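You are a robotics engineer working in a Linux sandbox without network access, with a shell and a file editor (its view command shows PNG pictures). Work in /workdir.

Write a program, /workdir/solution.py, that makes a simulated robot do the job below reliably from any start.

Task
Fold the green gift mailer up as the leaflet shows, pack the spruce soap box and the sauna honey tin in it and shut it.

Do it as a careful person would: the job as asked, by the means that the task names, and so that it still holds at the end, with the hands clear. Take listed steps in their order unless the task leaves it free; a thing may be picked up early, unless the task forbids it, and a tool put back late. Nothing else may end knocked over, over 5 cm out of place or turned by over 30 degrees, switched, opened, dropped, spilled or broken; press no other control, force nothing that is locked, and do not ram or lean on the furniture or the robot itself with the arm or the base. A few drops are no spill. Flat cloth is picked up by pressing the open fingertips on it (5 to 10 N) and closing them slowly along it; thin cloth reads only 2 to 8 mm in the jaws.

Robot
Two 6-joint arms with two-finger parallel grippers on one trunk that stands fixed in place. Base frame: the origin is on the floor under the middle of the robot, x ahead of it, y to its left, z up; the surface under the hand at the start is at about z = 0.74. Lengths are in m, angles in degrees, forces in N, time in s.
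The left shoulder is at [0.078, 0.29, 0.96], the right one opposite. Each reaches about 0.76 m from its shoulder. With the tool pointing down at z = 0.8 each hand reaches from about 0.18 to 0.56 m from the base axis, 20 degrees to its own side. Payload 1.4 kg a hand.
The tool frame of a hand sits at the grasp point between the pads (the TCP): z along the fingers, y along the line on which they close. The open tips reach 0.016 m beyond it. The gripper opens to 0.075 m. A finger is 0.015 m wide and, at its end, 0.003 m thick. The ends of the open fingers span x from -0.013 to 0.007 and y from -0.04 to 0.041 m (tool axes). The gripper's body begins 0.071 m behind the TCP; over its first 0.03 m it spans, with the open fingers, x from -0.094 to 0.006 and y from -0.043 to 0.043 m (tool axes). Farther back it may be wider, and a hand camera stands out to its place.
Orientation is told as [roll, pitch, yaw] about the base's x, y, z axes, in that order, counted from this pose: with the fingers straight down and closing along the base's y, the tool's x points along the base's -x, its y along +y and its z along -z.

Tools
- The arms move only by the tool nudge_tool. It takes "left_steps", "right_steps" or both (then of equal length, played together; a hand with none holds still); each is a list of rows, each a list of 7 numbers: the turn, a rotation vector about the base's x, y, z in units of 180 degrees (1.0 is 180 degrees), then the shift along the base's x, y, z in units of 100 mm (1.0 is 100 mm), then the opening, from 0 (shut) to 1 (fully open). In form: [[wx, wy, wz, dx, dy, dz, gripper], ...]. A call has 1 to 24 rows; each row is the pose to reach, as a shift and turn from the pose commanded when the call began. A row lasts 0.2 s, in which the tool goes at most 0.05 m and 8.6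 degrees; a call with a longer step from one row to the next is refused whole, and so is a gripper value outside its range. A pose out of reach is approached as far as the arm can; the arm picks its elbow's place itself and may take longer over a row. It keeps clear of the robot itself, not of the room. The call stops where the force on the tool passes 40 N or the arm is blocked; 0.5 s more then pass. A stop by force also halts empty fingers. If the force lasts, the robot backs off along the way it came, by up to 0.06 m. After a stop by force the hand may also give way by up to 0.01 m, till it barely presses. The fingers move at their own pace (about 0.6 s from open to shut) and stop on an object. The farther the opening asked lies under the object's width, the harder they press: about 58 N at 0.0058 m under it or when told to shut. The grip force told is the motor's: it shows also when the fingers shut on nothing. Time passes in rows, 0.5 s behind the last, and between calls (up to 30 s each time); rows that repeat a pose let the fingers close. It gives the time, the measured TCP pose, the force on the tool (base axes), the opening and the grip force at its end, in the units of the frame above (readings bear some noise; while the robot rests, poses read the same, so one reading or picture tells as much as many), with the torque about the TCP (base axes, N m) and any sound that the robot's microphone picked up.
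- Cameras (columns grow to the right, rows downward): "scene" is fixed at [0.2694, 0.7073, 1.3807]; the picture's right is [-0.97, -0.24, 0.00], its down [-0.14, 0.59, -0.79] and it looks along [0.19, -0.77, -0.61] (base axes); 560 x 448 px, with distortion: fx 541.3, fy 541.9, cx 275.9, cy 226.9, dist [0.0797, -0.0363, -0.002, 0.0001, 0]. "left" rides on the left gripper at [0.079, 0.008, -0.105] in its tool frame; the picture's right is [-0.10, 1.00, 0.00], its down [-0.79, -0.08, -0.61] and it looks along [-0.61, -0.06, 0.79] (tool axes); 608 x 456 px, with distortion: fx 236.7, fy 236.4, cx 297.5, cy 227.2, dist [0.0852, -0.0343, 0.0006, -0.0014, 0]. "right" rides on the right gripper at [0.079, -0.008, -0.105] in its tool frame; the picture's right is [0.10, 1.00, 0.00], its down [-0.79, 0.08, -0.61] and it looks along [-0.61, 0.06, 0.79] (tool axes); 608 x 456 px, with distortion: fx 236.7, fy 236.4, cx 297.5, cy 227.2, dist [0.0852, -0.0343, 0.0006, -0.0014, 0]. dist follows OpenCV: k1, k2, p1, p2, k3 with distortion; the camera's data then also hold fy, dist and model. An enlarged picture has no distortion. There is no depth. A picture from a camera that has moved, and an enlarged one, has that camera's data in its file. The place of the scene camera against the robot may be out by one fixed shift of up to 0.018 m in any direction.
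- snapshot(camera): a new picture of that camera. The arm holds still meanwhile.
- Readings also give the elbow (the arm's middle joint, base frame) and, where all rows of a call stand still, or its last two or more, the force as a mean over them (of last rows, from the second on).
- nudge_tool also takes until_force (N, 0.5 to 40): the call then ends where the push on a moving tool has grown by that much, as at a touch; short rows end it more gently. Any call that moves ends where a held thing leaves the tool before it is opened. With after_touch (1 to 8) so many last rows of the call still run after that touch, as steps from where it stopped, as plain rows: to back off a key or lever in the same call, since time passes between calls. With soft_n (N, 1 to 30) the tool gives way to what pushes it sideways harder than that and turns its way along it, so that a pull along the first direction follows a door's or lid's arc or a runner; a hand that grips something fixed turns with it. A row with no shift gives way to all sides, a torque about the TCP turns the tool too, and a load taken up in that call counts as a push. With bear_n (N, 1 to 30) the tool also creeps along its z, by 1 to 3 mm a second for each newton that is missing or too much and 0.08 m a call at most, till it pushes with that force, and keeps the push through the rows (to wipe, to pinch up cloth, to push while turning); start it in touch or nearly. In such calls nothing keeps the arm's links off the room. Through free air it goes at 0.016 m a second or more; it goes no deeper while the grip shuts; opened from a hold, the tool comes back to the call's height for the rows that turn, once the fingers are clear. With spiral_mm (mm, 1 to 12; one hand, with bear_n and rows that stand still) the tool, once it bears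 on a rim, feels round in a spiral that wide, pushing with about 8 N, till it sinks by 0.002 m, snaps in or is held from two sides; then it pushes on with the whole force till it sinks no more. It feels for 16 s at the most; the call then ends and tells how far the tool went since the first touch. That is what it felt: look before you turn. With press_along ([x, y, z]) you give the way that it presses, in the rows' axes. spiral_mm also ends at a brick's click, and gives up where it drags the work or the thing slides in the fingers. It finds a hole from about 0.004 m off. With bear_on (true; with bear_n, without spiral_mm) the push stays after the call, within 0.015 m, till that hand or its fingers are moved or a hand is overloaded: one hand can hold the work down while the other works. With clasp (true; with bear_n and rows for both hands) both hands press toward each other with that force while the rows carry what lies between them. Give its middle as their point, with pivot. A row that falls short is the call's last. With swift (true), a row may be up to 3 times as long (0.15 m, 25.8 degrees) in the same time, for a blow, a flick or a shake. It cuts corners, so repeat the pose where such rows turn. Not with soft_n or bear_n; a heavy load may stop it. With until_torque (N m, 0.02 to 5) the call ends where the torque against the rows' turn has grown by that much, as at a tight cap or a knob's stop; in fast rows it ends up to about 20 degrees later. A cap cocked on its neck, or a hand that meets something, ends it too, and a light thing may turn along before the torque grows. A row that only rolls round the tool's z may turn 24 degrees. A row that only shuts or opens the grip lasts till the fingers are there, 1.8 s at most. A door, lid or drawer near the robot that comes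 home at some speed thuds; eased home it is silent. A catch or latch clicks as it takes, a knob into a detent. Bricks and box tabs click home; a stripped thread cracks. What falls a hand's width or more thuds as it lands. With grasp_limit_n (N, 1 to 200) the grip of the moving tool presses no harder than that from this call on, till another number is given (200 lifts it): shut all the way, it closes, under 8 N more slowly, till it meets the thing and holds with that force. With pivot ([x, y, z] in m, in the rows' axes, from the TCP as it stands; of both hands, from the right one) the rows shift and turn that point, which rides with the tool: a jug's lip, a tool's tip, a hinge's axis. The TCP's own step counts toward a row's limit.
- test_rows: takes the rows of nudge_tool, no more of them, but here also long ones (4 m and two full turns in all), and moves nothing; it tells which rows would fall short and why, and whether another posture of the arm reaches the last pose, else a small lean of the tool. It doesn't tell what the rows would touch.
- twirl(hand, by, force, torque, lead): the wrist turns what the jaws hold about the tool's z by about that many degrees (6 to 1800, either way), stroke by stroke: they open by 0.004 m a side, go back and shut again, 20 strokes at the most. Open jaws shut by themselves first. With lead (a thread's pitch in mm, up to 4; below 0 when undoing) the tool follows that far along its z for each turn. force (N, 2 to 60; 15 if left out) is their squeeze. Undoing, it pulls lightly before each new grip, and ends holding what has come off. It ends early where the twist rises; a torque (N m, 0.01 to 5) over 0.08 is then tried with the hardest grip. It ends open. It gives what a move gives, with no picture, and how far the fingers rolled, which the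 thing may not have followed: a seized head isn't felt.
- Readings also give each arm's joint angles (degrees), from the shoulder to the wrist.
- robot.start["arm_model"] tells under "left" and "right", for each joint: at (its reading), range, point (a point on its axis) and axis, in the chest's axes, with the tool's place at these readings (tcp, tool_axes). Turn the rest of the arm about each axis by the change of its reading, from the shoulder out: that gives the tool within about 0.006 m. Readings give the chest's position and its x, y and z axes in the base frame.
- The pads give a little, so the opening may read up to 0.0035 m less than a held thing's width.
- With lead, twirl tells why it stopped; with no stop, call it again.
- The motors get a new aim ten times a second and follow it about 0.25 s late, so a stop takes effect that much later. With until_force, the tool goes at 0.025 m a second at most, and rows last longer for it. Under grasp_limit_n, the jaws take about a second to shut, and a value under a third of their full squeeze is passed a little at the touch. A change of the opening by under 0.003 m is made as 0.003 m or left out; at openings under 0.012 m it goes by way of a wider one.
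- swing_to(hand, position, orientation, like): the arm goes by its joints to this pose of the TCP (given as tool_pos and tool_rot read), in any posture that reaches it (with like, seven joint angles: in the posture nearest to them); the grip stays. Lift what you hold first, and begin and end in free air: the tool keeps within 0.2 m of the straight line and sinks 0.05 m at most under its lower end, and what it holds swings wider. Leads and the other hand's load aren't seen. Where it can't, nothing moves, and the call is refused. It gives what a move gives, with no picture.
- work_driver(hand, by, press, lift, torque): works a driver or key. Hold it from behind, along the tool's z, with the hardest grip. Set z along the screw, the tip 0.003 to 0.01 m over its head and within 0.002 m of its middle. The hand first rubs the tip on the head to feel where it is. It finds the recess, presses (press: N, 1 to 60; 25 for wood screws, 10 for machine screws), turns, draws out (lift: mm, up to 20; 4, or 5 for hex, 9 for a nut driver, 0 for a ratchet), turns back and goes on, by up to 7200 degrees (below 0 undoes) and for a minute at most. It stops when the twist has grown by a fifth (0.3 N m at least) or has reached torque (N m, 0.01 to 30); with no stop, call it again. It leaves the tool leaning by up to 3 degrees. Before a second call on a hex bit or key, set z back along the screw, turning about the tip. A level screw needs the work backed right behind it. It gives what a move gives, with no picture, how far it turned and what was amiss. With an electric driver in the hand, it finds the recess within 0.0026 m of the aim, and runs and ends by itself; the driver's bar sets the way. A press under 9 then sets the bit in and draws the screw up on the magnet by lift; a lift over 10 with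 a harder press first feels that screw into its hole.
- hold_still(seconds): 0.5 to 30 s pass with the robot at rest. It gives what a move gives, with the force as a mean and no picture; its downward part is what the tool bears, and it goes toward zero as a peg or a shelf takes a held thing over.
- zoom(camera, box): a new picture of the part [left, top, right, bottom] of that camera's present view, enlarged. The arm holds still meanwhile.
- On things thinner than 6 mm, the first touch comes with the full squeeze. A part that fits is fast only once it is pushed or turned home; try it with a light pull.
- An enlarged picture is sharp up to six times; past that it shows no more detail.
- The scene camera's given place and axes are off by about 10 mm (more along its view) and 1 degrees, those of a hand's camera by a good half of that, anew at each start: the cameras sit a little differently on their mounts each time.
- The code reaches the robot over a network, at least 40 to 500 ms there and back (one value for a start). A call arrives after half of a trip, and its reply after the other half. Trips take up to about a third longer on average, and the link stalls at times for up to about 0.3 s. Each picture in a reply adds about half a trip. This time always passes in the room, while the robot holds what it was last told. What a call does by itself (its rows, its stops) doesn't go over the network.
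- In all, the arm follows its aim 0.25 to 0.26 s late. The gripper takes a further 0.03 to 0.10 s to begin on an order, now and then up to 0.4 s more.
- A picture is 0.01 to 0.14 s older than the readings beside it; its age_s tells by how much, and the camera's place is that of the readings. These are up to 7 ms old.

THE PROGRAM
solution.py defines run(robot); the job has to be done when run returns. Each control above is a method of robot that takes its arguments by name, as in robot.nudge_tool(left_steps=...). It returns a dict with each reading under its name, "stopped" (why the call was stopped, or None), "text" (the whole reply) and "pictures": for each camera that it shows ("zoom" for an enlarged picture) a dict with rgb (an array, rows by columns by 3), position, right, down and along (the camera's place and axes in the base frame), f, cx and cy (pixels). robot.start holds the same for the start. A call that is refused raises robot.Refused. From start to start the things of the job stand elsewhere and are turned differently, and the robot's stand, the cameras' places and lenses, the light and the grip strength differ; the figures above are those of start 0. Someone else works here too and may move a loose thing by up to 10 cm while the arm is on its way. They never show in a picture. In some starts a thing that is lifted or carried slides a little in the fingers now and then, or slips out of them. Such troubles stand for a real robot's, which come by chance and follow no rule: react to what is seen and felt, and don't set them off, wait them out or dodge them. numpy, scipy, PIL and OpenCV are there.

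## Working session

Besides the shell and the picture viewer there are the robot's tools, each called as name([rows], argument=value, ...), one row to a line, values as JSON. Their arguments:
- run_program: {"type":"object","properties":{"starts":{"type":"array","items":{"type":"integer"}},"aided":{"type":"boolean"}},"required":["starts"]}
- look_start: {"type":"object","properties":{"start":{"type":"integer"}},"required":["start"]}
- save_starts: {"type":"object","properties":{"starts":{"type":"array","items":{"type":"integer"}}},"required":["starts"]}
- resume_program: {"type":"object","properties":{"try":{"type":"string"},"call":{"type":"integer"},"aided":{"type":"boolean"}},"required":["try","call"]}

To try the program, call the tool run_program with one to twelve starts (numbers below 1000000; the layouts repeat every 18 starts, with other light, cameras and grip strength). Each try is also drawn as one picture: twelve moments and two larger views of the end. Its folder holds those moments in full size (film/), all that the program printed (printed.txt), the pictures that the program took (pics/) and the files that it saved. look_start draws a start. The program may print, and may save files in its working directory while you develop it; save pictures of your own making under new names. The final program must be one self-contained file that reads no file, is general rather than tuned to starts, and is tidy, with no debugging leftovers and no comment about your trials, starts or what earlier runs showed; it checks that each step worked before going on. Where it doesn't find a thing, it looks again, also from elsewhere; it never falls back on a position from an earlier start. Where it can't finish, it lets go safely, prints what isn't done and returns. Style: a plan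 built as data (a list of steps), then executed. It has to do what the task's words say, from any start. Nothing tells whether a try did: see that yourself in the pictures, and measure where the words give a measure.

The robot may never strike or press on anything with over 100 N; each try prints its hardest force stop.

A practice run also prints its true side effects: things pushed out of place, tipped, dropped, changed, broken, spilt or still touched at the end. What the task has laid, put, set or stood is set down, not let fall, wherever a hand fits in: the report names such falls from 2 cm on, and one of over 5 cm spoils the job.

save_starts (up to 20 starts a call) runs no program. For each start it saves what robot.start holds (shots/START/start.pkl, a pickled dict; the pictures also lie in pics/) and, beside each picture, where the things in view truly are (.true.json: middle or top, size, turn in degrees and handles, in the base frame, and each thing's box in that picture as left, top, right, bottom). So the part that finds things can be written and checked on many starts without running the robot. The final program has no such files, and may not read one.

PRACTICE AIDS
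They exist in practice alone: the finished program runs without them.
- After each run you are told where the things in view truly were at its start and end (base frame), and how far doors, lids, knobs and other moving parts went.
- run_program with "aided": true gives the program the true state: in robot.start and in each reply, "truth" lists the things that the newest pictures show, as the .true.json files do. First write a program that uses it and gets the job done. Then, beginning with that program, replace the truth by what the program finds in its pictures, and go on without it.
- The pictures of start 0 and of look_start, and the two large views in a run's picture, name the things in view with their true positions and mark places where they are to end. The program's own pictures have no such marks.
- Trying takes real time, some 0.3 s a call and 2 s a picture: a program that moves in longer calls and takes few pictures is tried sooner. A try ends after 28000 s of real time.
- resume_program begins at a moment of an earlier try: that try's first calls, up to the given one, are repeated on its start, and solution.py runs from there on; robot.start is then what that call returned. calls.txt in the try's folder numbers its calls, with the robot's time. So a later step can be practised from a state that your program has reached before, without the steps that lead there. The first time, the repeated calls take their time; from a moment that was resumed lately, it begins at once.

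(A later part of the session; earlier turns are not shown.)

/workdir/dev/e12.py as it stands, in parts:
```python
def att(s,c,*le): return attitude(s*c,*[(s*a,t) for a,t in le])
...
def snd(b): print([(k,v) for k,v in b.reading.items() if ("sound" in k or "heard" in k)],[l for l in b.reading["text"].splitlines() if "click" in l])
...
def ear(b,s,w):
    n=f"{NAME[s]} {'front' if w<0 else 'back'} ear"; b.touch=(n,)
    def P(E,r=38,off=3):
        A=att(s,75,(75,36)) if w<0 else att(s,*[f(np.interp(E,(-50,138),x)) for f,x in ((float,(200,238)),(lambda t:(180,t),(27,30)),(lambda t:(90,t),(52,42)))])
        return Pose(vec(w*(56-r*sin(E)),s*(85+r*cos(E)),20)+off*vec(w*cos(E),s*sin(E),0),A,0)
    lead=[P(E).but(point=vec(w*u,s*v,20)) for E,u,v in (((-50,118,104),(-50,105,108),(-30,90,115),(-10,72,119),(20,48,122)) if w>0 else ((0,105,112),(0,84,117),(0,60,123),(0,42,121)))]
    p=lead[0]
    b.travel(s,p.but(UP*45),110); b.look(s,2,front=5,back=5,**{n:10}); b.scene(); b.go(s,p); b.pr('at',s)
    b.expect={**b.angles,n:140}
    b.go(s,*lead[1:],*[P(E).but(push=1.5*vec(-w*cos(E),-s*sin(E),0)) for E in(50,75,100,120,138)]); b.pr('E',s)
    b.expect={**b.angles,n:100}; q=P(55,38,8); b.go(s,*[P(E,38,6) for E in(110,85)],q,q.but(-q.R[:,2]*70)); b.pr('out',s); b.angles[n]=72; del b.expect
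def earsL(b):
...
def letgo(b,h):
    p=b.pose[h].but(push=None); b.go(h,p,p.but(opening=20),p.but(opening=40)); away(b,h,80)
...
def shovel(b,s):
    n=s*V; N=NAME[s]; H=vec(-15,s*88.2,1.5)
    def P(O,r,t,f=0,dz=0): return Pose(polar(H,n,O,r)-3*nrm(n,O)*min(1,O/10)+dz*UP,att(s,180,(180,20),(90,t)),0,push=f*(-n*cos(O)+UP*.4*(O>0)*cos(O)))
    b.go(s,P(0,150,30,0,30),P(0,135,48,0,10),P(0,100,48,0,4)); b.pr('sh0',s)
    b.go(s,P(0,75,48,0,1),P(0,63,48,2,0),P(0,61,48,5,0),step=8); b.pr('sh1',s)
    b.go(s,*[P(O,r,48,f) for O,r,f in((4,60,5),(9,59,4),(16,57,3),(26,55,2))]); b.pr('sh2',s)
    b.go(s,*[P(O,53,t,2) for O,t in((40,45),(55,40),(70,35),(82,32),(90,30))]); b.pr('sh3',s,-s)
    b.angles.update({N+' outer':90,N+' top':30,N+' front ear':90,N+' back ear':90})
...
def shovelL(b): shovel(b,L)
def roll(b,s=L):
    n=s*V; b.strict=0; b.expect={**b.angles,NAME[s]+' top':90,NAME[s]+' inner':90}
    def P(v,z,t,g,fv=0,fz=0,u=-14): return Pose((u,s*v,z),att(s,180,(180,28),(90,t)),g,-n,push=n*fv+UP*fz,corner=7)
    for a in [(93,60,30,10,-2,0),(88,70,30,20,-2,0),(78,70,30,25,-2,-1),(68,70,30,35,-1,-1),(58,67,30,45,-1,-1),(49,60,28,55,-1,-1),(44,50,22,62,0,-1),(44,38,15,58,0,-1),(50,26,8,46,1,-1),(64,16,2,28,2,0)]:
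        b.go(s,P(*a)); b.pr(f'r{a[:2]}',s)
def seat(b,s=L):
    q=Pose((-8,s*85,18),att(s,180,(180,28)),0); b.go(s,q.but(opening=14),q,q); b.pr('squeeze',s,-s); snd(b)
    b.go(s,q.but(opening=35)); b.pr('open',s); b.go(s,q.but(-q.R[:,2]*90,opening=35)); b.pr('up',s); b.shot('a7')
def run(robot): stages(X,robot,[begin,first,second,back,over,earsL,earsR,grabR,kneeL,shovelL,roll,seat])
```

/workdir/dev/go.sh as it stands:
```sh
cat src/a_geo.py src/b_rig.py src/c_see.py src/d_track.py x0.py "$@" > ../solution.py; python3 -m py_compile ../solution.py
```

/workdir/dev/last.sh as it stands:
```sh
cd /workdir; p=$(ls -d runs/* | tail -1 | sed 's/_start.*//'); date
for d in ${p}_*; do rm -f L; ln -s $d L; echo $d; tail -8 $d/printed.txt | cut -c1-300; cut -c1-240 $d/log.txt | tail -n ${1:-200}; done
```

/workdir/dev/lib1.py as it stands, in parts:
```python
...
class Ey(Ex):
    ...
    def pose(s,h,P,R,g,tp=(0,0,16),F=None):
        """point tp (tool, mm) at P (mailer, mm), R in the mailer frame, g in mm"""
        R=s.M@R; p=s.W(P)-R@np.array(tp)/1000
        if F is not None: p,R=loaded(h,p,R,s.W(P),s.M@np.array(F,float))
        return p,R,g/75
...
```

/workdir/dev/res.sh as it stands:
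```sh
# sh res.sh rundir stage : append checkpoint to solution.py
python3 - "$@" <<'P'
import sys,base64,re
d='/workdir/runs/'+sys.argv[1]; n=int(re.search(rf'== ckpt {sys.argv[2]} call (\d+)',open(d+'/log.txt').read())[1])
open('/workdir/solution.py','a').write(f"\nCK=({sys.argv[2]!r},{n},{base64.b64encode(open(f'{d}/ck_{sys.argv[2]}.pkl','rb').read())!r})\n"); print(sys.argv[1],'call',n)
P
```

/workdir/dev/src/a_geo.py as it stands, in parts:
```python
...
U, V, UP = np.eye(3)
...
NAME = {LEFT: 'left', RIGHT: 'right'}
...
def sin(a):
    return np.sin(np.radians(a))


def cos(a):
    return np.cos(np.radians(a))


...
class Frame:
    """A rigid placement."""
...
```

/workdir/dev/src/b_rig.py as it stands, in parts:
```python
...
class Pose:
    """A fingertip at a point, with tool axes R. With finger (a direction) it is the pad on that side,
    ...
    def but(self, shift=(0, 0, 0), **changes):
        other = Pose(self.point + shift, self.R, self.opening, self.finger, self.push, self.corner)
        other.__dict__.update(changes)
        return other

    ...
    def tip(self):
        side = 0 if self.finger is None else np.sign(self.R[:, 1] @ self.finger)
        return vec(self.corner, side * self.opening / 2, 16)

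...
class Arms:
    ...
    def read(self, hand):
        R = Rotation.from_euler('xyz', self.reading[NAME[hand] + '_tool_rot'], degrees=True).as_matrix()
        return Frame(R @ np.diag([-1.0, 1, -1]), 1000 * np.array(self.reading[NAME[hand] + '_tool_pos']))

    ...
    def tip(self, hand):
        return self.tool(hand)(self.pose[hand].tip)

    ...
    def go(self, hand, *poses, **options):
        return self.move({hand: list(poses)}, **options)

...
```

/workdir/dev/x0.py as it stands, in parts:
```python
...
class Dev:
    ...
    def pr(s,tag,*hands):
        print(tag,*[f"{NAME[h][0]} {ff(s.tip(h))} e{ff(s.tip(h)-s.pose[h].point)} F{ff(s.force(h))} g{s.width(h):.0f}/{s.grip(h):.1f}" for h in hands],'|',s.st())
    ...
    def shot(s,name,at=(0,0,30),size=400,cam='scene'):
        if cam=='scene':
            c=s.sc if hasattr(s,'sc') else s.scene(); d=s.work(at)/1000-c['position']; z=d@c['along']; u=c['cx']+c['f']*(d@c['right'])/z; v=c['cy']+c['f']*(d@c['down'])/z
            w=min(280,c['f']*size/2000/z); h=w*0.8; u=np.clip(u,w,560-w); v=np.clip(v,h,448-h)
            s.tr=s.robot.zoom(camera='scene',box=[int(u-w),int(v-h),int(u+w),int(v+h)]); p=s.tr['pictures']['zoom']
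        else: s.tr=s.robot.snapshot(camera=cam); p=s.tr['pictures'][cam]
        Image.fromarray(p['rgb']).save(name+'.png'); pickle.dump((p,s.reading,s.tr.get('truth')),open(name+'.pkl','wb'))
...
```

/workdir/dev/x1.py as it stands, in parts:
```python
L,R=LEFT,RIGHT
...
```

```bash
cd /workdir/dev; sh last.sh | sed 's/ rbe=71 rfe=76//'
```

```text
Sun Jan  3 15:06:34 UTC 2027
runs/047_start13
r(93, 60) l -23,91,57 e-9,-2,-3 F3,1,-2 g10/0.0 | B=76 F=87 lbe=87 lfe=88 li=32 lo=82 lt=4 M11,-10,1 y-2 t0
r(88, 70) l -17,85,70 e-3,-3,-0 F1,0,-4 g20/0.1 | B=76 F=87 lbe=89 lfe=89 li=32 lo=87 lt=4 M11,-10,1 y-2 t0
r(78, 70) l -18,78,70 e-4,0,0 F-1,3,3 g25/0.1 | B=76 F=87 lbe=90 lfe=90 li=34 lo=90 lt=10 M11,-10,0 y-2 t0
r(68, 70) l -18,74,69 e-4,6,-1 F-9,9,10 g34/0.1 | B=76 F=87 lbe=91 lfe=90 li=42 lo=90 lt=22 M11,-10,0 y-2 t0
r(58, 67) l -12,59,70 e2,1,3 F-1,3,3 g45/0.1 | B=76 F=87 lbe=92 lfe=90 li=53 lo=90 lt=33 M11,-10,0 y-2 t0
r(49, 60) l -11,46,65 e3,-3,5 F-4,2,3 g55/0.4 | B=76 F=87 lbe=91 lfe=90 li=63 lo=90 lt=35 M11,-10,0 y-2 t0
r(44, 50) l -11,41,55 e3,-3,5 F-3,2,4 g62/0.2 | B=76 F=87 lbe=90 lfe=90 li=75 lo=90 lt=36 M11,-10,1 y-2 t0
r(44, 38) l -11,43,40 e3,-1,2 F-3,1,2 g58/0.4 | B=76 F=87 lbe=89 lfe=89 li=94 lo=89 lt=37 M11,-10,1 y-2 t0
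r(50, 26) l -11,50,27 e3,0,1 F-3,1,2 g46/0.3 | B=76 F=87 lbe=89 lfe=89 li=113 lo=89 lt=34 M11,-10,1 y-2 t0
r(64, 16) l -10,58,21 e4,-6,5 F-3,-2,3 g29/1.5 | B=77 F=87 lbe=90 lfe=90 li=121 lo=90 lt=35 M11,-10,0 y-2 t0
== ckpt roll call 125 t=170.4
squeeze l -4,80,22 e4,-5,4 F-2,-2,2 g8/58.4 r -49,-49,24 e6,-5,-3 F-1,-4,26 g2/60.1 | B=77 F=87 lbe=90 lfe=90 li=125 lo=90 lt=54 M11,-10,1 y-2 t0
[] []
open l -3,75,22 e5,-10,4 F0,-2,2 g35/0.7 | B=77 F=87 lbe=90 lfe=90 li=120 lo=90 lt=38 M11,-10,1 y-2 t0
up l -50,83,95 e0,-2,-2 F3,-1,-0 g35/0.2 | B=78 F=87 lbe=76 lfe=84 li=69 lo=50 lt=24 M11,-10,1 y-2 t0
== ckpt seat call 130 t=174.3
```

```bash
cd /workdir/dev; python3 - <<'E'
s=open('e12.py').read()
a=s.index("def roll"); b=s.index('def seat')
s=s[:a]+'''def roll(b,s=L):
    n=s*V; b.strict=0; b.expect={**b.angles,NAME[s]+' top':90,NAME[s]+' inner':90}
    def P(d,z,t,g=None,fv=0,fz=0,u=-16): return Pose((u,s*(88.2-d),z),att(s,180,(180,28),(90,t)),(d+1.5)/cos(t) if g is None else g,-n,push=n*fv+UP*fz,corner=7)
    b.go(s,P(-3,54,45,0,-3),P(-3,54,60,0,-3))
    for k in range(3):
        b.go(s,P(-3,54,60,0,-5)); off=(b.tip(s)-b.pose[s].point)@n; b.pr(f'feel {off:.1f}',s,-s); b.work=b.work@Frame(t=n*off)
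        if off>-2: break
    b.go(s,P(-3,58,60,19,-3),P(-2,68,60,19,-3),P(8,78,60,19,-4)); b.pr('over',s)
    for z,f in ((72,6),(67,12),(63,16)): b.go(s,P(8,z,60,19,-4,-f)); b.pr(f'press{z}',s)
    for t,dep in ((50,5),(40,14),(30,24),(20,34),(10,42)):
        b.go(s,P(8+dep*sin(t),63-dep*cos(t),t,None,-2,-9)); b.pr(f't{t}',s)
    snd(b)
'''+s[b:]
open('e12.py','w').write(s)
E
sh go.sh x1.py e12.py; python3 dry.py 385 -140 -22 3 | grep -E "^(roll|seat)"; sh res.sh 046_start13 shovelL
```

```text
roll:822 cL:left front ear=3 cR:front=-1
roll:824 cL:left front ear=5 cR:front=-1
roll:826 cL:left front ear=7 cR:front=-1
roll:827 cL:left front ear=3 cR:front=-1
roll:829 cL:left top=-1 cR:front=-1 cL:left inner=-1 cL:left front ear=4
seat:832 cL:left inner=-1 cR:front=-1 cL:left front ear=-1
seat:833 cL:front=9 cR:front=-1
046_start13 call 115
```

resume_program(try="046_start13", call=115, aided=true)

```text
start 13: the program ran to its end; ended at 177 s after 18 calls; force stops 0; side effects: gift box front is still touched; picture: runs/048_start13/film.png
truly, at the start (base frame, m): green gift mailer middle [0.351, -0.133, 0.741], turned -106.0 degrees; spruce soap box middle [0.27, 0.183, 0.753], turned -91.0 degrees; green gift mailer inside top [0.355, -0.134, 0.743], turned -106.0 degrees; sauna honey tin middle [0.363, 0.175, 0.753], turned -101.0 degrees; green gift mailer front wall middle [0.27, -0.11, 0.741], turned to 0.0 degrees (shut 90.0, open 0.0); green gift mailer left front ear middle [0.3, -0.006, 0.741], turned to -0.0 degrees (shut 90.0, open 0.0); green gift mailer left outer wall middle [0.383, -0.018, 0.741], turned to -0.0 degrees (shut 90.0, open 0.0); green gift mailer back wall middle [0.432, -0.156, 0.741], turned to -0.0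 degrees (shut 90.0, open 0.0); green gift mailer right front ear middle [0.241, -0.215, 0.741], turned to -0.0 degrees (shut 90.0, open 0.0); green gift mailer right outer wall middle [0.318, -0.247, 0.741], turned to -0.0 degrees (shut 90.0, open 0.0); green gift mailer left wall top middle [0.392, 0.014, 0.741], turned to 0.0 degrees (shut 90.0, open 0.0); green gift mailer left back ear middle [0.46, -0.051, 0.741], turned to 0.0 degrees (shut 90.0, open 0.0); small order tray middle [0.315, 0.179, 0.745], turned -95.0 degrees; green gift mailer right wall top middle [0.309, -0.28, 0.741], turned to 0.0 degrees (shut 90.0, open 0.0); green gift mailer right back ear middle [0.401, -0.26, 0.741], turned to 0.0 degrees (shut 90.0, open 0.0); green gift mailer left inner wall middle [0.401, 0.046, 0.741], turned to 0.0 degrees (shut 90.0, open 0.0)
truly, at the end (base frame, m): green gift mailer middle [0.394, -0.161, 0.742], turned -115.0 degrees; spruce soap box middle [0.27, 0.183, 0.753], turned -91.0 degrees; green gift mailer inside top [0.398, -0.162, 0.743], turned -115.0 degrees; sauna honey tin middle [0.363, 0.175, 0.753], turned -101.0 degrees; green gift mailer right front ear middle [0.326, -0.229, 0.772], turned to 76.2 degrees (shut 90.0, open 0.0); green gift mailer front wall middle [0.344, -0.137, 0.772], turned to 87.2 degrees (shut 90.0, open 0.0); green gift mailer left front ear middle [0.403, -0.068, 0.772], turned to 84.0 degrees (shut 90.0, open 0.0); green gift mailer left inner wall middle [0.451, -0.039, 0.823], turned to 31.8 degrees (shut 90.0, open 0.0); green gift mailer right outer wall middle [0.343, -0.268, 0.742], turned to 0.1 degrees (shut 90.0, open 0.0); green gift mailer right back ear middle [0.39, -0.261, 0.775], turned to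 71.2 degrees (shut 90.0, open 0.0); green gift mailer left wall top middle [0.45, -0.043, 0.791], turned to 4.3 degrees (shut 90.0, open 0.0); green gift mailer left outer wall middle [0.44, -0.063, 0.765], turned to 49.7 degrees (shut 90.0, open 0.0); green gift mailer right wall top middle [0.329, -0.299, 0.742], turned to -0.2 degrees (shut 90.0, open 0.0); green gift mailer back wall middle [0.45, -0.187, 0.771], turned to 76.0 degrees (shut 90.0, open 0.0); green gift mailer left back ear middle [0.468, -0.095, 0.775], turned to 75.0 degrees (shut 90.0, open 0.0); green gift mailer right inner wall middle [0.315, -0.329, 0.742], turned to 0.2 degrees (shut 90.0, open 0.0)
truly, parts that move: green gift mailer front wall turns from 90 (shut) to 0 (open) degrees: 0 at the start, 0 to 89.7 on the way, 87.2 at the end; green gift mailer left front ear turns from 90 (shut) to 0 (open) degrees: -0 at the start, -0 to 121.8 on the way, 84 at the end; green gift mailer left outer wall turns from 90 (shut) to 0 (open) degrees: -0 at the start, -0 to 91.4 on the way, 49.7 at the end; green gift mailer back wall turns from 90 (shut) to 0 (open) degrees: -0 at the start, -0 to 83.6 on the way, 76 at the end; green gift mailer right front ear turns from 90 (shut) to 0 (open) degrees: -0 at the start, -0 to 76.2 on the way, 76.2 at the end; green gift mailer right outer wall turns from 90 (shut) to 0 (open) degrees: -0 at the start, -0 to 0.1 on the way, 0.1 at the end; green gift mailer left wall top turns from 90 (shut) to 0 (open) degrees: 0 at the start, 0 to 15.8 on the way, 4.3 at the end; green gift mailer left back ear turns from 90 (shut) to 0 (open) degrees: 0 at the start, 0 to 94.7 on the way, 75 at the end
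```

```bash
cd /workdir/dev; sh last.sh | sed 's/ rbe=71 rfe=76//'
```

```text
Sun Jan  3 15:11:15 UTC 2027
runs/048_start13
feel -6.3 l -22,85,58 e-6,-6,4 F-1,1,1 g0/43.8 r -49,-49,23 e6,-5,-3 F-0,-7,25 g2/60.2 | B=76 F=87 lbe=88 lfe=89 li=32 lo=86 lt=4 M11,-10,1 y-2 t0
feel -5.2 l -23,86,59 e-7,-5,5 F-2,3,1 g0/43.0 r -49,-43,23 e6,1,-3 F-2,-6,24 g2/60.1 | B=76 F=87 lbe=90 lfe=90 li=32 lo=90 lt=4 M11,-10,1 y-2 t0
feel -1.2 l -19,90,57 e-3,-1,3 F-1,8,2 g0/43.3 r -49,-38,23 e6,6,-3 F-1,-8,24 g2/59.6 | B=76 F=87 lbe=90 lfe=90 li=32 lo=90 lt=4 M11,-10,1 y-2 t0
over l -16,90,63 e0,10,-15 F4,10,-8 g18/0.1 | B=76 F=88 lbe=90 lfe=90 li=32 lo=90 lt=4 M11,-11,1 y-2 t1
press72 l -16,89,59 e0,9,-13 F-4,11,8 g19/0.0 | B=76 F=87 lbe=92 lfe=102 li=32 lo=91 lt=4 M11,-11,0 y-3 t0
press67 l -16,89,55 e0,9,-12 F-6,18,19 g20/3.3 | B=76 F=87 lbe=94 lfe=114 li=32 lo=91 lt=4 M11,-11,0 y-3 t0
press63 l -19,92,32 e-3,12,-31 F-0,1,2 g19/0.3 | B=76 F=87 lbe=90 lfe=92 li=32 lo=90 lt=4 M11,-11,1 y-3 t0
t50 l -22,94,28 e-6,18,-32 F2,3,-4 g22/0.1 | B=76 F=87 lbe=90 lfe=90 li=31 lo=90 lt=4 M11,-11,1 y-3 t0
t40 l -23,93,27 e-7,21,-25 F-1,8,4 g25/0.0 | B=76 F=87 lbe=90 lfe=90 li=31 lo=90 lt=4 M11,-11,1 y-3 t0
t30 l -21,92,21 e-5,24,-21 F-1,8,4 g24/0.2 | B=76 F=87 lbe=90 lfe=90 li=31 lo=90 lt=4 M11,-11,1 y-3 t0
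t20 l -24,95,12 e-8,27,-19 F-0,9,6 g23/0.1 | B=76 F=87 lbe=90 lfe=91 li=31 lo=90 lt=4 M11,-11,1 y-3 t0
t10 l -27,102,9 e-11,29,-13 F-4,15,13 g16/0.1 | B=76 F=87 lbe=92 lfe=99 li=31 lo=91 lt=4 M11,-11,0 y-3 t0
[] []
== ckpt roll call 128 t=172.5
squeeze l -19,111,16 e-11,26,-2 F0,7,2 g0/46.1 r -48,-37,23 e7,7,-3 F-2,-6,26 g2/59.6 | B=76 F=87 lbe=92 lfe=100 li=33 lo=91 lt=12 M12,-11,0 y-3 t0
[] []
open l -20,129,20 e-12,44,2 F-2,15,14 g34/0.0 | B=76 F=87 lbe=95 lfe=122 li=32 lo=91 lt=16 M12,-11,0 y-3 t0
up l -51,89,97 e-1,4,-0 F1,-1,-1 g35/0.1 | B=76 F=87 lbe=75 lfe=84 li=32 lo=50 lt=4 M11,-11,1 y-2 t0
== ckpt seat call 133 t=176.6
```

```bash
cd /workdir/dev; python3 - <<'E'
s=open('e12.py').read()
a=s.index("def roll"); b=s.index('def seat')
s=s[:a]+'''def feel(b,s=L):
    n=s*V; b.strict=0; b.expect={**b.angles,NAME[s]+' top':90,NAME[s]+' inner':90}
    for k in range(3):
        b.go(s,PP(s,-4.5,54,28,0,-4)); off=(b.tip(s)-b.pose[s].point)@n; b.pr(f'feel {off:.1f}',s,-s); b.work=b.work@Frame(t=n*off)
        if off>-2: break
    b.go(s,PP(s,-8,56,28,0,0),PP(s,-6,66,28,15,0),PP(s,0,74,28,26,0)); b.pr('up',s)
def PP(s,d,z,t,g=None,fv=0,fz=0,u=-28,lu=20): return Pose((u,s*(88.2-d),z),att(s,180,(180,lu),(90,t)),(d+1.5)/cos(t) if g is None else g,-s*V,push=s*V*fv+UP*fz+U*-fz*.25,corner=7)
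def roll(b,s=L):
    n=s*V
    b.go(s,PP(s,5,73,28,28,-3)); b.pr('over',s)
    for d,z,f in ((8,68,7),(11,63,10),(15,56,8),(20,46,5)): b.go(s,PP(s,d,z,28,28,-f*.55,-f)); b.pr(f'press{z}',s)
    for t,dep,u,lu in ((25,30,-22,23),(18,38,-18,26),(10,44,-15,28)):
        b.go(s,PP(s,8+dep*sin(t),63-dep*cos(t),t,None,-1,-4,u,lu)); b.pr(f't{t}',s)
    snd(b)
'''+s[b:].replace('roll,seat]','feel,roll,seat]')
open('e12.py','w').write(s)
E
sh go.sh x1.py e12.py; python3 dry.py 385 -140 -22 3 | grep -E "^(roll|seat)"; sh res.sh 046_start13 shovelL
```

```text
roll:828 cL:left front ear=13 cR:front=-1
roll:829 cL:left front ear=7 cR:front=-1
roll:831 cL:left inner=-1 cR:front=-1
seat:834 cL:left inner=-1 cR:front=-1 cL:left front ear=-1
seat:835 cL:front=9 cR:front=-1
046_start13 call 115
```

resume_program(try="046_start13", call=115, aided=true)

```text
start 13: the program ran to its end; ended at 177 s after 17 calls; force stops 0; side effects: gift box front is still touched; picture: runs/049_start13/film.png
truly, at the start (base frame, m): green gift mailer middle [0.351, -0.133, 0.741], turned -106.0 degrees; spruce soap box middle [0.27, 0.183, 0.753], turned -91.0 degrees; green gift mailer inside top [0.355, -0.134, 0.743], turned -106.0 degrees; sauna honey tin middle [0.363, 0.175, 0.753], turned -101.0 degrees; green gift mailer front wall middle [0.27, -0.11, 0.741], turned to 0.0 degrees (shut 90.0, open 0.0); green gift mailer left front ear middle [0.3, -0.006, 0.741], turned to -0.0 degrees (shut 90.0, open 0.0); green gift mailer left outer wall middle [0.383, -0.018, 0.741], turned to -0.0 degrees (shut 90.0, open 0.0); green gift mailer back wall middle [0.432, -0.156, 0.741], turned to -0.0 degrees (shut 90.0, open 0.0); green gift mailer right front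 ear middle [0.241, -0.215, 0.741], turned to -0.0 degrees (shut 90.0, open 0.0); green gift mailer right outer wall middle [0.318, -0.247, 0.741], turned to -0.0 degrees (shut 90.0, open 0.0); green gift mailer left wall top middle [0.392, 0.014, 0.741], turned to 0.0 degrees (shut 90.0, open 0.0); green gift mailer left back ear middle [0.46, -0.051, 0.741], turned to 0.0 degrees (shut 90.0, open 0.0); small order tray middle [0.315, 0.179, 0.745], turned -95.0 degrees; green gift mailer right wall top middle [0.309, -0.28, 0.741], turned to 0.0 degrees (shut 90.0, open 0.0); green gift mailer right back ear middle [0.401, -0.26, 0.741], turned to 0.0 degrees (shut 90.0, open 0.0); green gift mailer left inner wall middle [0.401, 0.046, 0.741], turned to 0.0 degrees (shut 90.0, open 0.0)
truly, at the end (base frame, m): green gift mailer middle [0.395, -0.157, 0.742], turned -114.0 degrees; spruce soap box middle [0.27, 0.183, 0.753], turned -91.0 degrees; green gift mailer inside top [0.399, -0.159, 0.743], turned -114.0 degrees; sauna honey tin middle [0.363, 0.175, 0.753], turned -101.0 degrees; green gift mailer right front ear middle [0.329, -0.227, 0.772], turned to 76.2 degrees (shut 90.0, open 0.0); green gift mailer front wall middle [0.344, -0.135, 0.772], turned to 86.6 degrees (shut 90.0, open 0.0); green gift mailer left front ear middle [0.401, -0.064, 0.772], turned to 83.6 degrees (shut 90.0, open 0.0); green gift mailer left inner wall middle [0.437, -0.062, 0.811], turned to 72.2 degrees (shut 90.0, open 0.0); green gift mailer right outer wall middle [0.347, -0.266, 0.742], turned to 0.1 degrees (shut 90.0, open 0.0); green gift mailer right back ear middle [0.393, -0.257, 0.775], turned to 71.2 degrees (shut 90.0, open 0.0); green gift mailer left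 wall top middle [0.447, -0.04, 0.792], turned to 25.2 degrees (shut 90.0, open 0.0); green gift mailer left outer wall middle [0.439, -0.058, 0.765], turned to 50.2 degrees (shut 90.0, open 0.0); green gift mailer right wall top middle [0.334, -0.297, 0.742], turned to -0.2 degrees (shut 90.0, open 0.0); green gift mailer back wall middle [0.45, -0.182, 0.772], turned to 78.2 degrees (shut 90.0, open 0.0); green gift mailer left back ear middle [0.466, -0.09, 0.775], turned to 76.9 degrees (shut 90.0, open 0.0); green gift mailer right inner wall middle [0.32, -0.328, 0.742], turned to 0.2 degrees (shut 90.0, open 0.0)
truly, parts that move: green gift mailer front wall turns from 90 (shut) to 0 (open) degrees: 0 at the start, 0 to 89.7 on the way, 86.6 at the end; green gift mailer left front ear turns from 90 (shut) to 0 (open) degrees: -0 at the start, -0 to 90.1 on the way, 83.6 at the end; green gift mailer left outer wall turns from 90 (shut) to 0 (open) degrees: -0 at the start, -0 to 90.5 on the way, 50.2 at the end; green gift mailer back wall turns from 90 (shut) to 0 (open) degrees: -0 at the start, -0 to 83.6 on the way, 78.2 at the end; green gift mailer right front ear turns from 90 (shut) to 0 (open) degrees: -0 at the start, -0 to 76.2 on the way, 76.2 at the end; green gift mailer right outer wall turns from 90 (shut) to 0 (open) degrees: -0 at the start, -0 to 0.1 on the way, 0.1 at the end; green gift mailer left wall top turns from 90 (shut) to 0 (open) degrees: 0 at the start, 0 to 54.9 on the way, 25.2 at the end; green gift mailer left back ear turns from 90 (shut) to 0 (open) degrees: 0 at the start, 0 to 90.2 on the way, 76.9 at the end
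```

```bash
cd /workdir/dev; sh last.sh | sed 's/ rbe=71 rfe=76//'
```

```text
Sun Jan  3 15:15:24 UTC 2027
runs/049_start13
feel -8.7 l -29,84,58 e-1,-9,4 F5,0,-2 g0/43.5 r -49,-49,23 e6,-5,-3 F-1,-6,24 g2/59.9 | B=76 F=88 lbe=89 lfe=89 li=32 lo=88 lt=4 M11,-10,1 y-2 t0
feel -3.6 l -30,89,57 e-2,-4,3 F2,5,2 g0/43.7 r -49,-40,23 e6,4,-3 F0,-7,25 g2/60.2 | B=76 F=88 lbe=90 lfe=90 li=32 lo=90 lt=4 M11,-10,1 y-2 t0
feel -0.3 l -30,92,56 e-2,-0,2 F-5,7,3 g0/43.0 r -49,-37,23 e6,7,-3 F1,-6,24 g2/59.7 | B=76 F=88 lbe=90 lfe=90 li=32 lo=90 lt=4 M11,-10,1 y-2 t0
up l -28,96,70 e0,7,-4 F-0,0,-1 g26/0.1 | B=76 F=87 lbe=89 lfe=90 li=32 lo=90 lt=4 M11,-10,1 y-2 t0
== ckpt feel call 119 t=162.2
over l -29,81,77 e-1,-2,4 F-2,4,2 g29/0.1 | B=76 F=87 lbe=90 lfe=90 li=46 lo=90 lt=11 M11,-10,1 y-2 t0
press68 l -29,77,66 e-1,-4,-2 F-0,1,6 g29/1.0 | B=76 F=87 lbe=90 lfe=90 li=79 lo=90 lt=19 M11,-10,1 y-2 t0
press63 l -29,74,56 e-1,-3,-7 F0,1,6 g29/0.8 | B=76 F=87 lbe=90 lfe=90 li=106 lo=90 lt=19 M11,-10,1 y-2 t0
press56 l -29,71,50 e-1,-3,-6 F-2,0,5 g29/0.6 | B=76 F=87 lbe=89 lfe=90 li=114 lo=90 lt=18 M11,-10,1 y-2 t0
press46 l -29,69,43 e-1,1,-3 F-1,2,6 g26/3.6 | B=76 F=87 lbe=90 lfe=90 li=128 lo=90 lt=17 M11,-10,1 y-2 t0
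t25 l -27,71,35 e-5,4,-1 F-4,5,13 g25/5.1 | B=76 F=87 lbe=90 lfe=90 li=126 lo=90 lt=26 M11,-10,0 y-2 t0
t18 l -25,72,28 e-7,3,1 F-5,6,17 g23/9.0 | B=77 F=87 lbe=90 lfe=90 li=124 lo=90 lt=34 M11,-10,0 y-2 t0
   ! stopped in row 2 (left hand): the held thing left the tool; the commanded pose is now the  []
t10 l -22,76,24 e-7,3,5 F-3,0,7 g19/15.3 | B=77 F=86 lbe=90 lfe=90 li=122 lo=90 lt=42 M11,-10,0 y-2 t0
[] []
== ckpt roll call 127 t=172.5
squeeze l -16,90,24 e-8,5,6 F-3,2,20 g9/55.4 r -47,-35,25 e8,9,-1 F-4,-4,9 g2/60.2 | B=78 F=86 lbe=90 lfe=90 li=124 lo=90 lt=55 M12,-9,1 y-2 t1
[] []
open l -9,84,19 e-1,-1,1 F0,-0,4 g35/0.1 | B=78 F=86 lbe=89 lfe=90 li=118 lo=90 lt=39 M12,-8,0 y-1 t0
up l -50,83,95 e0,-2,-3 F3,-3,-0 g35/0.1 | B=78 F=87 lbe=77 lfe=84 li=72 lo=50 lt=25 M11,-7,1 y-1 t0
== ckpt seat call 132 t=176.7
```

```bash
cd /workdir/dev; python3 - <<'E'
s=open('e12.py').read()
a=s.index("def seat"); b=s.index('def run')
s=s[:a]+'''def seat(b,s=L):
    def Q(t,g=0,z=47,f=0): return Pose((-5,s*85.5+s*(60-z)*sin(t)*.5,z),att(s,180,(180,24),(90,t)),g,corner=7,push=-f*UP)
    b.go(s,Q(5,30,30),Q(0,30)); b.pr('high',s); b.go(s,Q(0,14),Q(0),Q(0)); b.pr('squeeze',s,-s); snd(b)
    letgo(b,-s); b.go(-s,b.pose[-s].but(-s*V*80)); b.pr('free',s)
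    for t in (-8,-16,-24,-30): b.go(s,Q(t,0,47,7)); b.pr(f't{t}',s); snd(b)
    b.go(s,Q(-24,35)); b.pr('open',s); q=Q(-24,35); b.go(s,q.but(-q.R[:,2]*70)); b.pr('up',s); b.shot('a7')
'''+s[b:]
open('e12.py','w').write(s)
E
sh go.sh x1.py e12.py; python3 dry.py 385 -140 -22 3 | grep -E "^(seat)"; sh res.sh 049_start13 roll
```

```text
seat:835 cL:lid=2 cR:front=-1 cL:left front ear=-1 cL:left wing=2
seat:836>letgo:798 cL:left front ear=-1 cR:front=-0
seat:836 cL:left front ear=-1
seat:837 cL:left front ear=-1
seat:838 cL:lid=7 cL:tuck=-1
049_start13 call 127
```

resume_program(try="049_start13", call=127, aided=true)

```text
start 13: the program ran to its end; ended at 186 s after 13 calls; force stops 0; side effects: none; picture: runs/050_start13/film.png
truly, at the start (base frame, m): green gift mailer middle [0.351, -0.133, 0.741], turned -106.0 degrees; spruce soap box middle [0.27, 0.183, 0.753], turned -91.0 degrees; green gift mailer inside top [0.355, -0.134, 0.743], turned -106.0 degrees; sauna honey tin middle [0.363, 0.175, 0.753], turned -101.0 degrees; green gift mailer front wall middle [0.27, -0.11, 0.741], turned to 0.0 degrees (shut 90.0, open 0.0); green gift mailer left front ear middle [0.3, -0.006, 0.741], turned to -0.0 degrees (shut 90.0, open 0.0); green gift mailer left outer wall middle [0.383, -0.018, 0.741], turned to -0.0 degrees (shut 90.0, open 0.0); green gift mailer back wall middle [0.432, -0.156, 0.741], turned to -0.0 degrees (shut 90.0, open 0.0); green gift mailer right front ear middle [0.241, -0.215, 0.741], turned to -0.0 degrees (shut 90.0, open 0.0); green gift mailer right outer wall middle [0.318, -0.247, 0.741], turned to -0.0 degrees (shut 90.0, open 0.0); green gift mailer left wall top middle [0.392, 0.014, 0.741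], turned to 0.0 degrees (shut 90.0, open 0.0); green gift mailer left back ear middle [0.46, -0.051, 0.741], turned to 0.0 degrees (shut 90.0, open 0.0); small order tray middle [0.315, 0.179, 0.745], turned -95.0 degrees; green gift mailer right wall top middle [0.309, -0.28, 0.741], turned to 0.0 degrees (shut 90.0, open 0.0); green gift mailer right back ear middle [0.401, -0.26, 0.741], turned to 0.0 degrees (shut 90.0, open 0.0); green gift mailer left inner wall middle [0.401, 0.046, 0.741], turned to 0.0 degrees (shut 90.0, open 0.0)
truly, at the end (base frame, m): green gift mailer middle [0.365, -0.173, 0.741], turned -110.0 degrees; green gift mailer inside top [0.369, -0.174, 0.743], turned -110.0 degrees; sauna honey tin middle [0.363, 0.175, 0.753], turned -101.0 degrees; green gift mailer left inner wall middle [0.399, -0.077, 0.809], turned to 73.3 degrees (shut 90.0, open 0.0); green gift mailer left front ear middle [0.364, -0.079, 0.772], turned to 83.4 degrees (shut 90.0, open 0.0); green gift mailer left wall top middle [0.408, -0.052, 0.792], turned to 29.2 degrees (shut 90.0, open 0.0); green gift mailer right front ear middle [0.303, -0.247, 0.772], turned to 75.9 degrees (shut 90.0, open 0.0); green gift mailer left outer wall middle [0.401, -0.071, 0.765], turned to 50.4 degrees (shut 90.0, open 0.0); green gift mailer left lid wing middle [0.468, -0.104, 0.854], turned to -0.1 degrees (shut 90.0, open 0.0); green gift mailer left back ear middle [0.429, -0.1, 0.774], turned to 78.4 degrees (shut 90.0, open 0.0); green gift mailer front wall middle [0.312, -0.154, 0.772], turned to 86.3 degrees (shut 90.0, open 0.0); green gift mailer right lid wing middle [0.401, -0.291, 0.854], turned to 0.2 degrees (shut 90.0, open 0.0); green gift mailer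 right back ear middle [0.368, -0.272, 0.774], turned to 70.9 degrees (shut 90.0, open 0.0); green gift mailer lid middle [0.434, -0.198, 0.853], turned to -0.2 degrees (shut 90.0, open 0.0); green gift mailer right wall top middle [0.314, -0.317, 0.742], turned to 1.1 degrees (shut 90.0, open 0.0); green gift mailer right outer wall middle [0.325, -0.285, 0.742], turned to 0.3 degrees (shut 90.0, open 0.0)
truly, parts that move: green gift mailer front wall turns from 90 (shut) to 0 (open) degrees: 0 at the start, 0 to 89.7 on the way, 86.3 at the end; green gift mailer left front ear turns from 90 (shut) to 0 (open) degrees: -0 at the start, -0 to 90.3 on the way, 83.4 at the end; green gift mailer left outer wall turns from 90 (shut) to 0 (open) degrees: -0 at the start, -0 to 90.5 on the way, 50.4 at the end; green gift mailer back wall turns from 90 (shut) to 0 (open) degrees: -0 at the start, -0 to 83.6 on the way, 80.3 at the end; green gift mailer right front ear turns from 90 (shut) to 0 (open) degrees: -0 at the start, -0 to 76.2 on the way, 75.9 at the end; green gift mailer right outer wall turns from 90 (shut) to 0 (open) degrees: -0 at the start, -0 to 3.6 on the way, 0.3 at the end; green gift mailer left wall top turns from 90 (shut) to 0 (open) degrees: 0 at the start, 0 to 58.2 on the way, 29.2 at the end; green gift mailer left back ear turns from 90 (shut) to 0 (open) degrees: 0 at the start, 0 to 90.2 on the way, 78.4 at the end
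```

```bash
cd /workdir/dev; sh last.sh | sed 's/ rbe=71 rfe=76//'
```

```text
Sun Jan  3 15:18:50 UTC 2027
runs/050_start13
high l -3,82,46 e2,-4,-1 F-4,2,0 g30/1.1 | B=78 F=87 lbe=89 lfe=89 li=109 lo=88 lt=28 M12,-10,1 y-2 t0
squeeze l -4,88,46 e1,2,-1 F5,-0,4 g11/50.2 r -46,-35,26 e9,9,-1 F-0,-3,9 g2/60.1 | B=78 F=87 lbe=90 lfe=90 li=125 lo=90 lt=44 M12,-10,1 y-2 t0
[] []
free l -4,88,46 e1,2,-1 F4,0,5 g10/44.6 | B=79 F=87 lbe=90 lfe=90 li=125 lo=90 lt=49 rfe=76 M12,-10,0 y-2 t0
t-8 l -3,74,44 e2,-11,-3 F-2,3,14 g9/43.6 | B=79 F=87 lbe=90 lfe=90 li=124 lo=90 lt=53 rfe=76 M15,-26,0 y-2 t0
[] []
t-16 l -2,69,43 e3,-14,-4 F-2,4,15 g11/51.8 | B=79 F=87 lbe=90 lfe=90 li=122 lo=90 lt=57 M17,-31,0 y-1 t0
[] []
t-24 l -1,66,43 e4,-17,-4 F0,4,17 g13/59.8 | B=80 F=87 lbe=90 lfe=90 li=121 lo=90 lt=58 rfe=76 M19,-35,0 y0 t0
[] []
t-30 l -4,65,39 e1,-17,-8 F0,4,15 g14/60.3 | B=80 F=87 lbe=90 lfe=90 li=121 lo=90 lt=58 rfe=76 M20,-38,0 y1 t0
[] []
open l -5,85,43 e-0,2,-4 F6,-5,0 g36/1.8 | B=80 F=87 lbe=90 lfe=90 li=116 lo=90 lt=43 rfe=76 ro=3 M19,-11,5 y-2 t3
up l -36,57,102 e-2,0,-3 F1,-3,-2 g36/0.1 | F=87 lbe=88 lfe=89 li=93 lo=83 lt=32 ro=4 rt=2 M-12,-27,26 y1 t10
== ckpt seat call 140 t=185.7
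```

```bash
cd /workdir/dev; python3 - <<'E'
s=open('e12.py').read()
s=s.replace("for E in(50,75,100,120,138)]","for E in(50,75,100,120,140,155,168)]").replace("for E in(110,85)],q","for E in(140,110,85)],q").replace("q=P(55,38,8)","q=P(65,38,8)")
s=s.replace("b.go(s,PP(s,5,73,28,28,-3))","b.go(s,PP(s,4,70,28,28,-3))").replace("PP(s,0,74,28,26,0)","PP(s,0,73,28,26,0)")
s=s.replace("((8,68,7),(11,63,10),(15,56,8),(20,46,5))","((10,68,6),(15,63,8),(21,56,6),(26,46,4))").replace("PP(s,d,z,28,28,-f*.55,-f)","PP(s,d,z,28,34,-f*.7,-f)")
s=s.replace("P(0,75,48,0,1),P(0,63,48,2,0),P(0,61,48,5,0)","P(0,75,48,0,1),P(0,65,48,2,0),P(0,63,48,3,0)").replace("((4,60,5),(9,59,4),(16,57,3),(26,55,2))","((4,63,3),(9,62,3),(16,60,3),(26,58,2))")
a=s.index("def seat"); b=s.index('def run')
s=s[:a]+'''def seat(b,s=L):
    def Q(l,g=0,z=6,f=0,u=20): return Pose((u,s*85,z),att(s,180,(180,l)),g,corner=7,push=-f*UP)
    b.go(s,Q(30,16,20,0,-8),Q(32,12,16,0,5),Q(40,12,14,0,18)); b.pr('low',s); snd(b)
    for l,z in ((46,12),(49,8),(52,6)): b.go(s,Q(l,12,z)); b.pr(f'l{l}',s); snd(b)
    b.shot('a7')
'''+s[b:]
open('e12.py','w').write(s)
E
sh go.sh x1.py e12.py; python3 dry.py 385 -140 -22 3 | grep -E "^(seat)"; sh res.sh 044_start13 over
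```

```text
seat:835 cL:left inner=-1 cR:front=-1 cL:left wing=-1
seat:836 cL:left inner=-1 cR:front=-1
044_start13 call 63
```

resume_program(try="044_start13", call=63, aided=true)

```text
start 13: the program ran to its end; ended at 177 s after 66 calls; force stops 1, the hardest at 51 N; side effects: gift box front is still touched; gift box left inner is still touched; gift box left front ear is still touched; picture: runs/051_start13/film.png
truly, at the start (base frame, m): green gift mailer middle [0.351, -0.133, 0.741], turned -106.0 degrees; spruce soap box middle [0.27, 0.183, 0.753], turned -91.0 degrees; green gift mailer inside top [0.355, -0.134, 0.743], turned -106.0 degrees; sauna honey tin middle [0.363, 0.175, 0.753], turned -101.0 degrees; green gift mailer front wall middle [0.27, -0.11, 0.741], turned to 0.0 degrees (shut 90.0, open 0.0); green gift mailer left front ear middle [0.3, -0.006, 0.741], turned to -0.0 degrees (shut 90.0, open 0.0); green gift mailer left outer wall middle [0.383, -0.018, 0.741], turned to -0.0 degrees (shut 90.0, open 0.0); green gift mailer back wall middle [0.432, -0.156, 0.741], turned to -0.0 degrees (shut 90.0, open 0.0); green gift mailer right front ear middle [0.241, -0.215, 0.741], turned to -0.0 degrees (shut 90.0, open 0.0); green gift mailer right outer wall middle [0.318, -0.247, 0.741], turned to -0.0 degrees (shut 90.0, open 0.0); green gift mailer left wall top middle [0.392, 0.014, 0.741], turned to 0.0 degrees (shut 90.0, open 0.0); green gift mailer left back ear middle [0.46, -0.051, 0.741], turned to 0.0 degrees (shut 90.0, open 0.0); small order tray middle [0.315, 0.179, 0.745], turned -95.0 degrees; green gift mailer right wall top middle [0.309, -0.28, 0.741], turned to 0.0 degrees (shut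 90.0, open 0.0); green gift mailer right back ear middle [0.401, -0.26, 0.741], turned to 0.0 degrees (shut 90.0, open 0.0); green gift mailer left inner wall middle [0.401, 0.046, 0.741], turned to 0.0 degrees (shut 90.0, open 0.0)
truly, at the end (base frame, m): green gift mailer middle [0.438, -0.169, 0.742], turned -118.0 degrees; spruce soap box middle [0.27, 0.183, 0.753], turned -91.0 degrees; green gift mailer inside top [0.442, -0.17, 0.744], turned -118.0 degrees; sauna honey tin middle [0.363, 0.175, 0.753], turned -101.0 degrees; green gift mailer left inner wall middle [0.507, -0.037, 0.774], turned to 78.8 degrees (shut 90.0, open 0.0); green gift mailer left wall top middle [0.508, -0.033, 0.744], turned to 23.6 degrees (shut 90.0, open 0.0); green gift mailer left outer wall middle [0.493, -0.063, 0.742], turned to 1.0 degrees (shut 90.0, open 0.0); green gift mailer front wall middle [0.387, -0.142, 0.772], turned to 83.9 degrees (shut 90.0, open 0.0); green gift mailer left front ear middle [0.439, -0.046, 0.77], turned to 2.5 degrees (shut 90.0, open 0.0); green gift mailer right front ear middle [0.338, -0.239, 0.772], turned to 2.7 degrees (shut 90.0, open 0.0); green gift mailer left back ear middle [0.511, -0.109, 0.775], turned to 86.6 degrees (shut 90.0, open 0.0); green gift mailer right outer wall middle [0.383, -0.274, 0.743], turned to 0.5 degrees (shut 90.0, open 0.0); green gift mailer right back ear middle [0.431, -0.262, 0.776], turned to 85.5 degrees (shut 90.0, open 0.0); green gift mailer right wall top middle [0.367, -0.304, 0.744], turned to 1.1 degrees (shut 90.0, open 0.0); green gift mailer back wall middle [0.492, -0.196, 0.772], turned to 78.1 degrees (shut 90.0, open 0.0); green gift mailer left lid wing middle [0.553, -0.116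, 0.853], turned to -0.1 degrees (shut 90.0, open 0.0)
truly, parts that move: green gift mailer front wall turns from 90 (shut) to 0 (open) degrees: 0 at the start, 0 to 111.8 on the way, 83.9 at the end; green gift mailer left front ear turns from 90 (shut) to 0 (open) degrees: -0 at the start, -25.7 to 4 on the way, 2.5 at the end; green gift mailer left outer wall turns from 90 (shut) to 0 (open) degrees: -0 at the start, -0.1 to 2.8 on the way, 1 at the end; green gift mailer back wall turns from 90 (shut) to 0 (open) degrees: -0 at the start, -0 to 91.7 on the way, 78.1 at the end; green gift mailer right front ear turns from 90 (shut) to 0 (open) degrees: -0 at the start, -25.7 to 3.8 on the way, 2.7 at the end; green gift mailer right outer wall turns from 90 (shut) to 0 (open) degrees: -0 at the start, -0.2 to 0.9 on the way, 0.5 at the end; green gift mailer left wall top turns from 90 (shut) to 0 (open) degrees: 0 at the start, -0.3 to 91.6 on the way, 23.6 at the end; green gift mailer left back ear turns from 90 (shut) to 0 (open) degrees: 0 at the start, -40.6 to 171.9 on the way, 86.6 at the end
```

```bash
cd /workdir/dev; sh last.sh | grep -v "^at\|^a[0-9]" | sed -E '/ckpt grabR/,$s/ rbe=[0-9]+ rfe=[0-9]+//'
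```

```text
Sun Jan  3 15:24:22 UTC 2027
runs/051_start13
   look12 l 0.94 d-5,4,5 F=90 B=94 lbe=-36 | B=92 lbe=-41 rbe=-41 rfe=-26 M3,0,1 y0 t0
E l 47,50,22 e2,1,2 F-5,1,2 g0/42.4 | B=81 F=86 lbe=172 rbe=-41 rfe=-26
out l -8,153,62 e1,0,-1 F3,-1,-1 g0/42.5 | B=81 F=86 lbe=87 rbe=-41 rfe=-26
   look13 l 0.74 d2,1,-2 F=83 B=83 lfe=-42 | F=86 lbe=87 lfe=-26 rbe=-41 rfe=-26
E l -52,50,17 e-7,2,-3 F5,0,-1 g0/42.6 | B=83 F=112 lbe=87 lfe=4 rbe=-40 rfe=-26 M6,-2,1 y-2 t0
out l -10,150,76 e4,2,-0 F0,0,-1 g0/42.7 | F=88 lbe=87 lfe=4 rbe=-40 rfe=-26 M16,-1,1 y-4 t0
== ckpt earsL call 75 t=103.7
   look14 l 0.84 d-27,-2,1 F=94 B=85 | lbe=87 lfe=4 rbe=-40 rfe=-26 M16,-1,1 y-4 t0
hold l -16,183,-1 e-6,4,-8 F4,-0,25 g60/0.1 | lbe=87 lfe=4 rbe=-40 rfe=-26
   look15 r 0.92 d-4,-2,1 F=94 B=85 rbe=-34 | B=83 lbe=87 lfe=4 rbe=-40
E r 49,-48,23 e3,0,3 F-2,-1,-3 g0/46.1 | B=76 F=87 lbe=87 lfe=4 rbe=169
out r -2,-154,64 e7,-1,2 F0,0,-2 g0/45.9 | lbe=87 lfe=4 rbe=86 rfe=-26
   look16 r 0.99 d2,-4,1 F=89 B=80 rfe=-23 | F=87 lbe=87 lfe=4 rbe=86 rfe=-26
E r -54,-50,20 e-9,-2,-0 F2,1,-1 g0/45.7 | B=77 F=110 lbe=87 lfe=3 rbe=86 rfe=4 M5,1,1 y1 t0
out r -12,-146,79 e2,2,2 F-1,0,-2 g0/46.0 | lbe=87 lfe=3 rbe=86 rfe=4 M15,2,1 y4 t0
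== ckpt earsR call 92 t=131.7
   look17 r 0.74 d-19,5,-1 B=78 | F=87 lbe=87 lfe=3 rbe=86 rfe=4 M15,2,1 y4 t0
grab r -54,-41,26 e1,3,0 F0,-1,0 g2/60.1 | B=77 F=88 lbe=87 lfe=3 rbe=86 rfe=4
press r -55,-45,23 e0,-1,-3 F-2,0,27 g2/59.8 | B=77 F=88 lbe=87 lfe=3 rbe=86 rfe=4
== ckpt grabR call 99 t=139.8
catch l -28,214,-0 e-1,-4,3 F-1,8,3 g39/3.5 | B=77 F=88 lbe=87 lfe=3
back l -27,229,27 e-0,-0,-1 F0,1,1 g39/0.0 | B=77 F=88 lbe=87 lfe=3 li=27 lt=3
   look19 l 0.89 d1,1,-0 lt=30 lo=-2 | B=77 F=88 lbe=87 lfe=3 li=27 lt=3
== ckpt kneeL call 110 t=152.9
sh0 l -18,190,4 e-3,2,-1 F2,-0,0 g0/42.9 | B=77 F=88 lbe=87 lfe=3 li=34 lt=5
sh1 l -16,156,2 e-1,5,0 F0,15,3 g0/42.9 | B=77 F=88 lbe=87 lfe=3 li=50 lt=10
sh2 l -13,156,10 e2,15,-15 F3,8,-8 g0/43.0 | B=77 F=92 lbe=87 lfe=3 li=47 lo=3 lt=16 M1,-2,4 y-1 t4
sh3 l -14,143,27 e1,51,-28 F2,14,-12 g0/42.9 r -59,-45,23 e-4,-1,-3 F-2,-6,25 g2/60.4 | B=75 F=110 lbe=87 li=19 lo=2 lt=90 M-1,-4,20 y-2 t21
== ckpt shovelL call 114 t=160.7
feel 41.1 l -26,134,37 e2,41,-17 F6,15,-0 g0/42.1 r -59,-46,23 e-4,-2,-4 F-3,-8,25 g2/60.0 | B=73 F=111 lbe=87 li=18 lo=2 lt=92 M-1,-6,21 y-2 t23
up l -28,92,70 e0,4,-3 F2,-1,-1 g26/0.0 | B=78 F=88 lbe=87 lfe=2 li=39 lo=2 lt=65 M4,-6,1 y-2 t0
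== ckpt feel call 116 t=163.0
over l -30,77,75 e-2,-7,5 F1,0,1 g29/0.6 | B=78 F=88 lbe=87 lfe=2 li=37 lo=3 lt=58 M4,-6,1 y-2 t0
press68 l -32,78,60 e-4,-1,-8 F1,0,2 g34/0.1 | B=78 F=88 lbe=87 lfe=2 li=38 lt=56 M4,-6,1 y-2 t0
press63 l -33,72,55 e-5,-1,-8 F-1,1,2 g34/0.2 | B=78 F=88 lbe=87 lfe=2 li=40 lt=61 M4,-6,1 y-2 t0
press56 l -33,67,48 e-5,0,-8 F-3,2,2 g34/0.1 | B=78 F=88 lbe=87 lfe=2 li=44 lt=70 M4,-6,1 y-2 t0
press46 l -32,62,44 e-4,-0,-2 F-1,2,6 g34/0.8 | B=78 F=88 lbe=87 lfe=2 li=49 lt=76 M4,-6,1 y-2 t0
t25 l -32,67,41 e-10,-0,5 F-4,5,23 g28/23.6 | B=78 F=88 lbe=87 lfe=2 li=47 lt=76 M4,-6,1 y-2 t0
t18 l -31,66,35 e-13,-3,8 F-10,4,28 g28/32.7 | B=78 F=88 lbe=87 lfe=2 li=61 lt=68 M4,-6,1 y-2 t0
t10 l -30,72,24 e-15,-1,4 F-10,2,26 g25/41.5 | B=78 F=88 lbe=87 li=136 M4,-6,1 y-2 t0
[] []
== ckpt roll call 124 t=172.0
   ! stopped in row 5 (left hand): the force on the tool passed its limit at 51 N (the readings []
low l -11,84,32 e-29,-1,18 F-6,-0,13 g12/12.9 | B=78 F=85 lbe=87 lfe=-3 li=126 M19,-6,1 y-3 t0
[] []
   ! stopped in row 1 (left hand): the held thing left the tool; the commanded pose is now the  []
l46 l -8,87,37 e-28,2,25 F-4,2,2 g13/2.8 | B=78 F=85 lbe=87 lfe=-3 li=102 lt=20 M20,-6,1 y-3 t0
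[] []
l49 l 28,95,17 e8,10,9 F-2,4,10 g11/0.1 | B=78 F=84 lbe=87 li=85 lt=19 M28,-10,1 y-5 t0
[] []
l52 l 30,95,18 e10,10,12 F-3,6,12 g11/0.2 | B=78 F=84 lbe=87 lfe=2 li=79 lt=24 M28,-10,1 y-5 t0
[] []
== ckpt seat call 129 t=177.3
```

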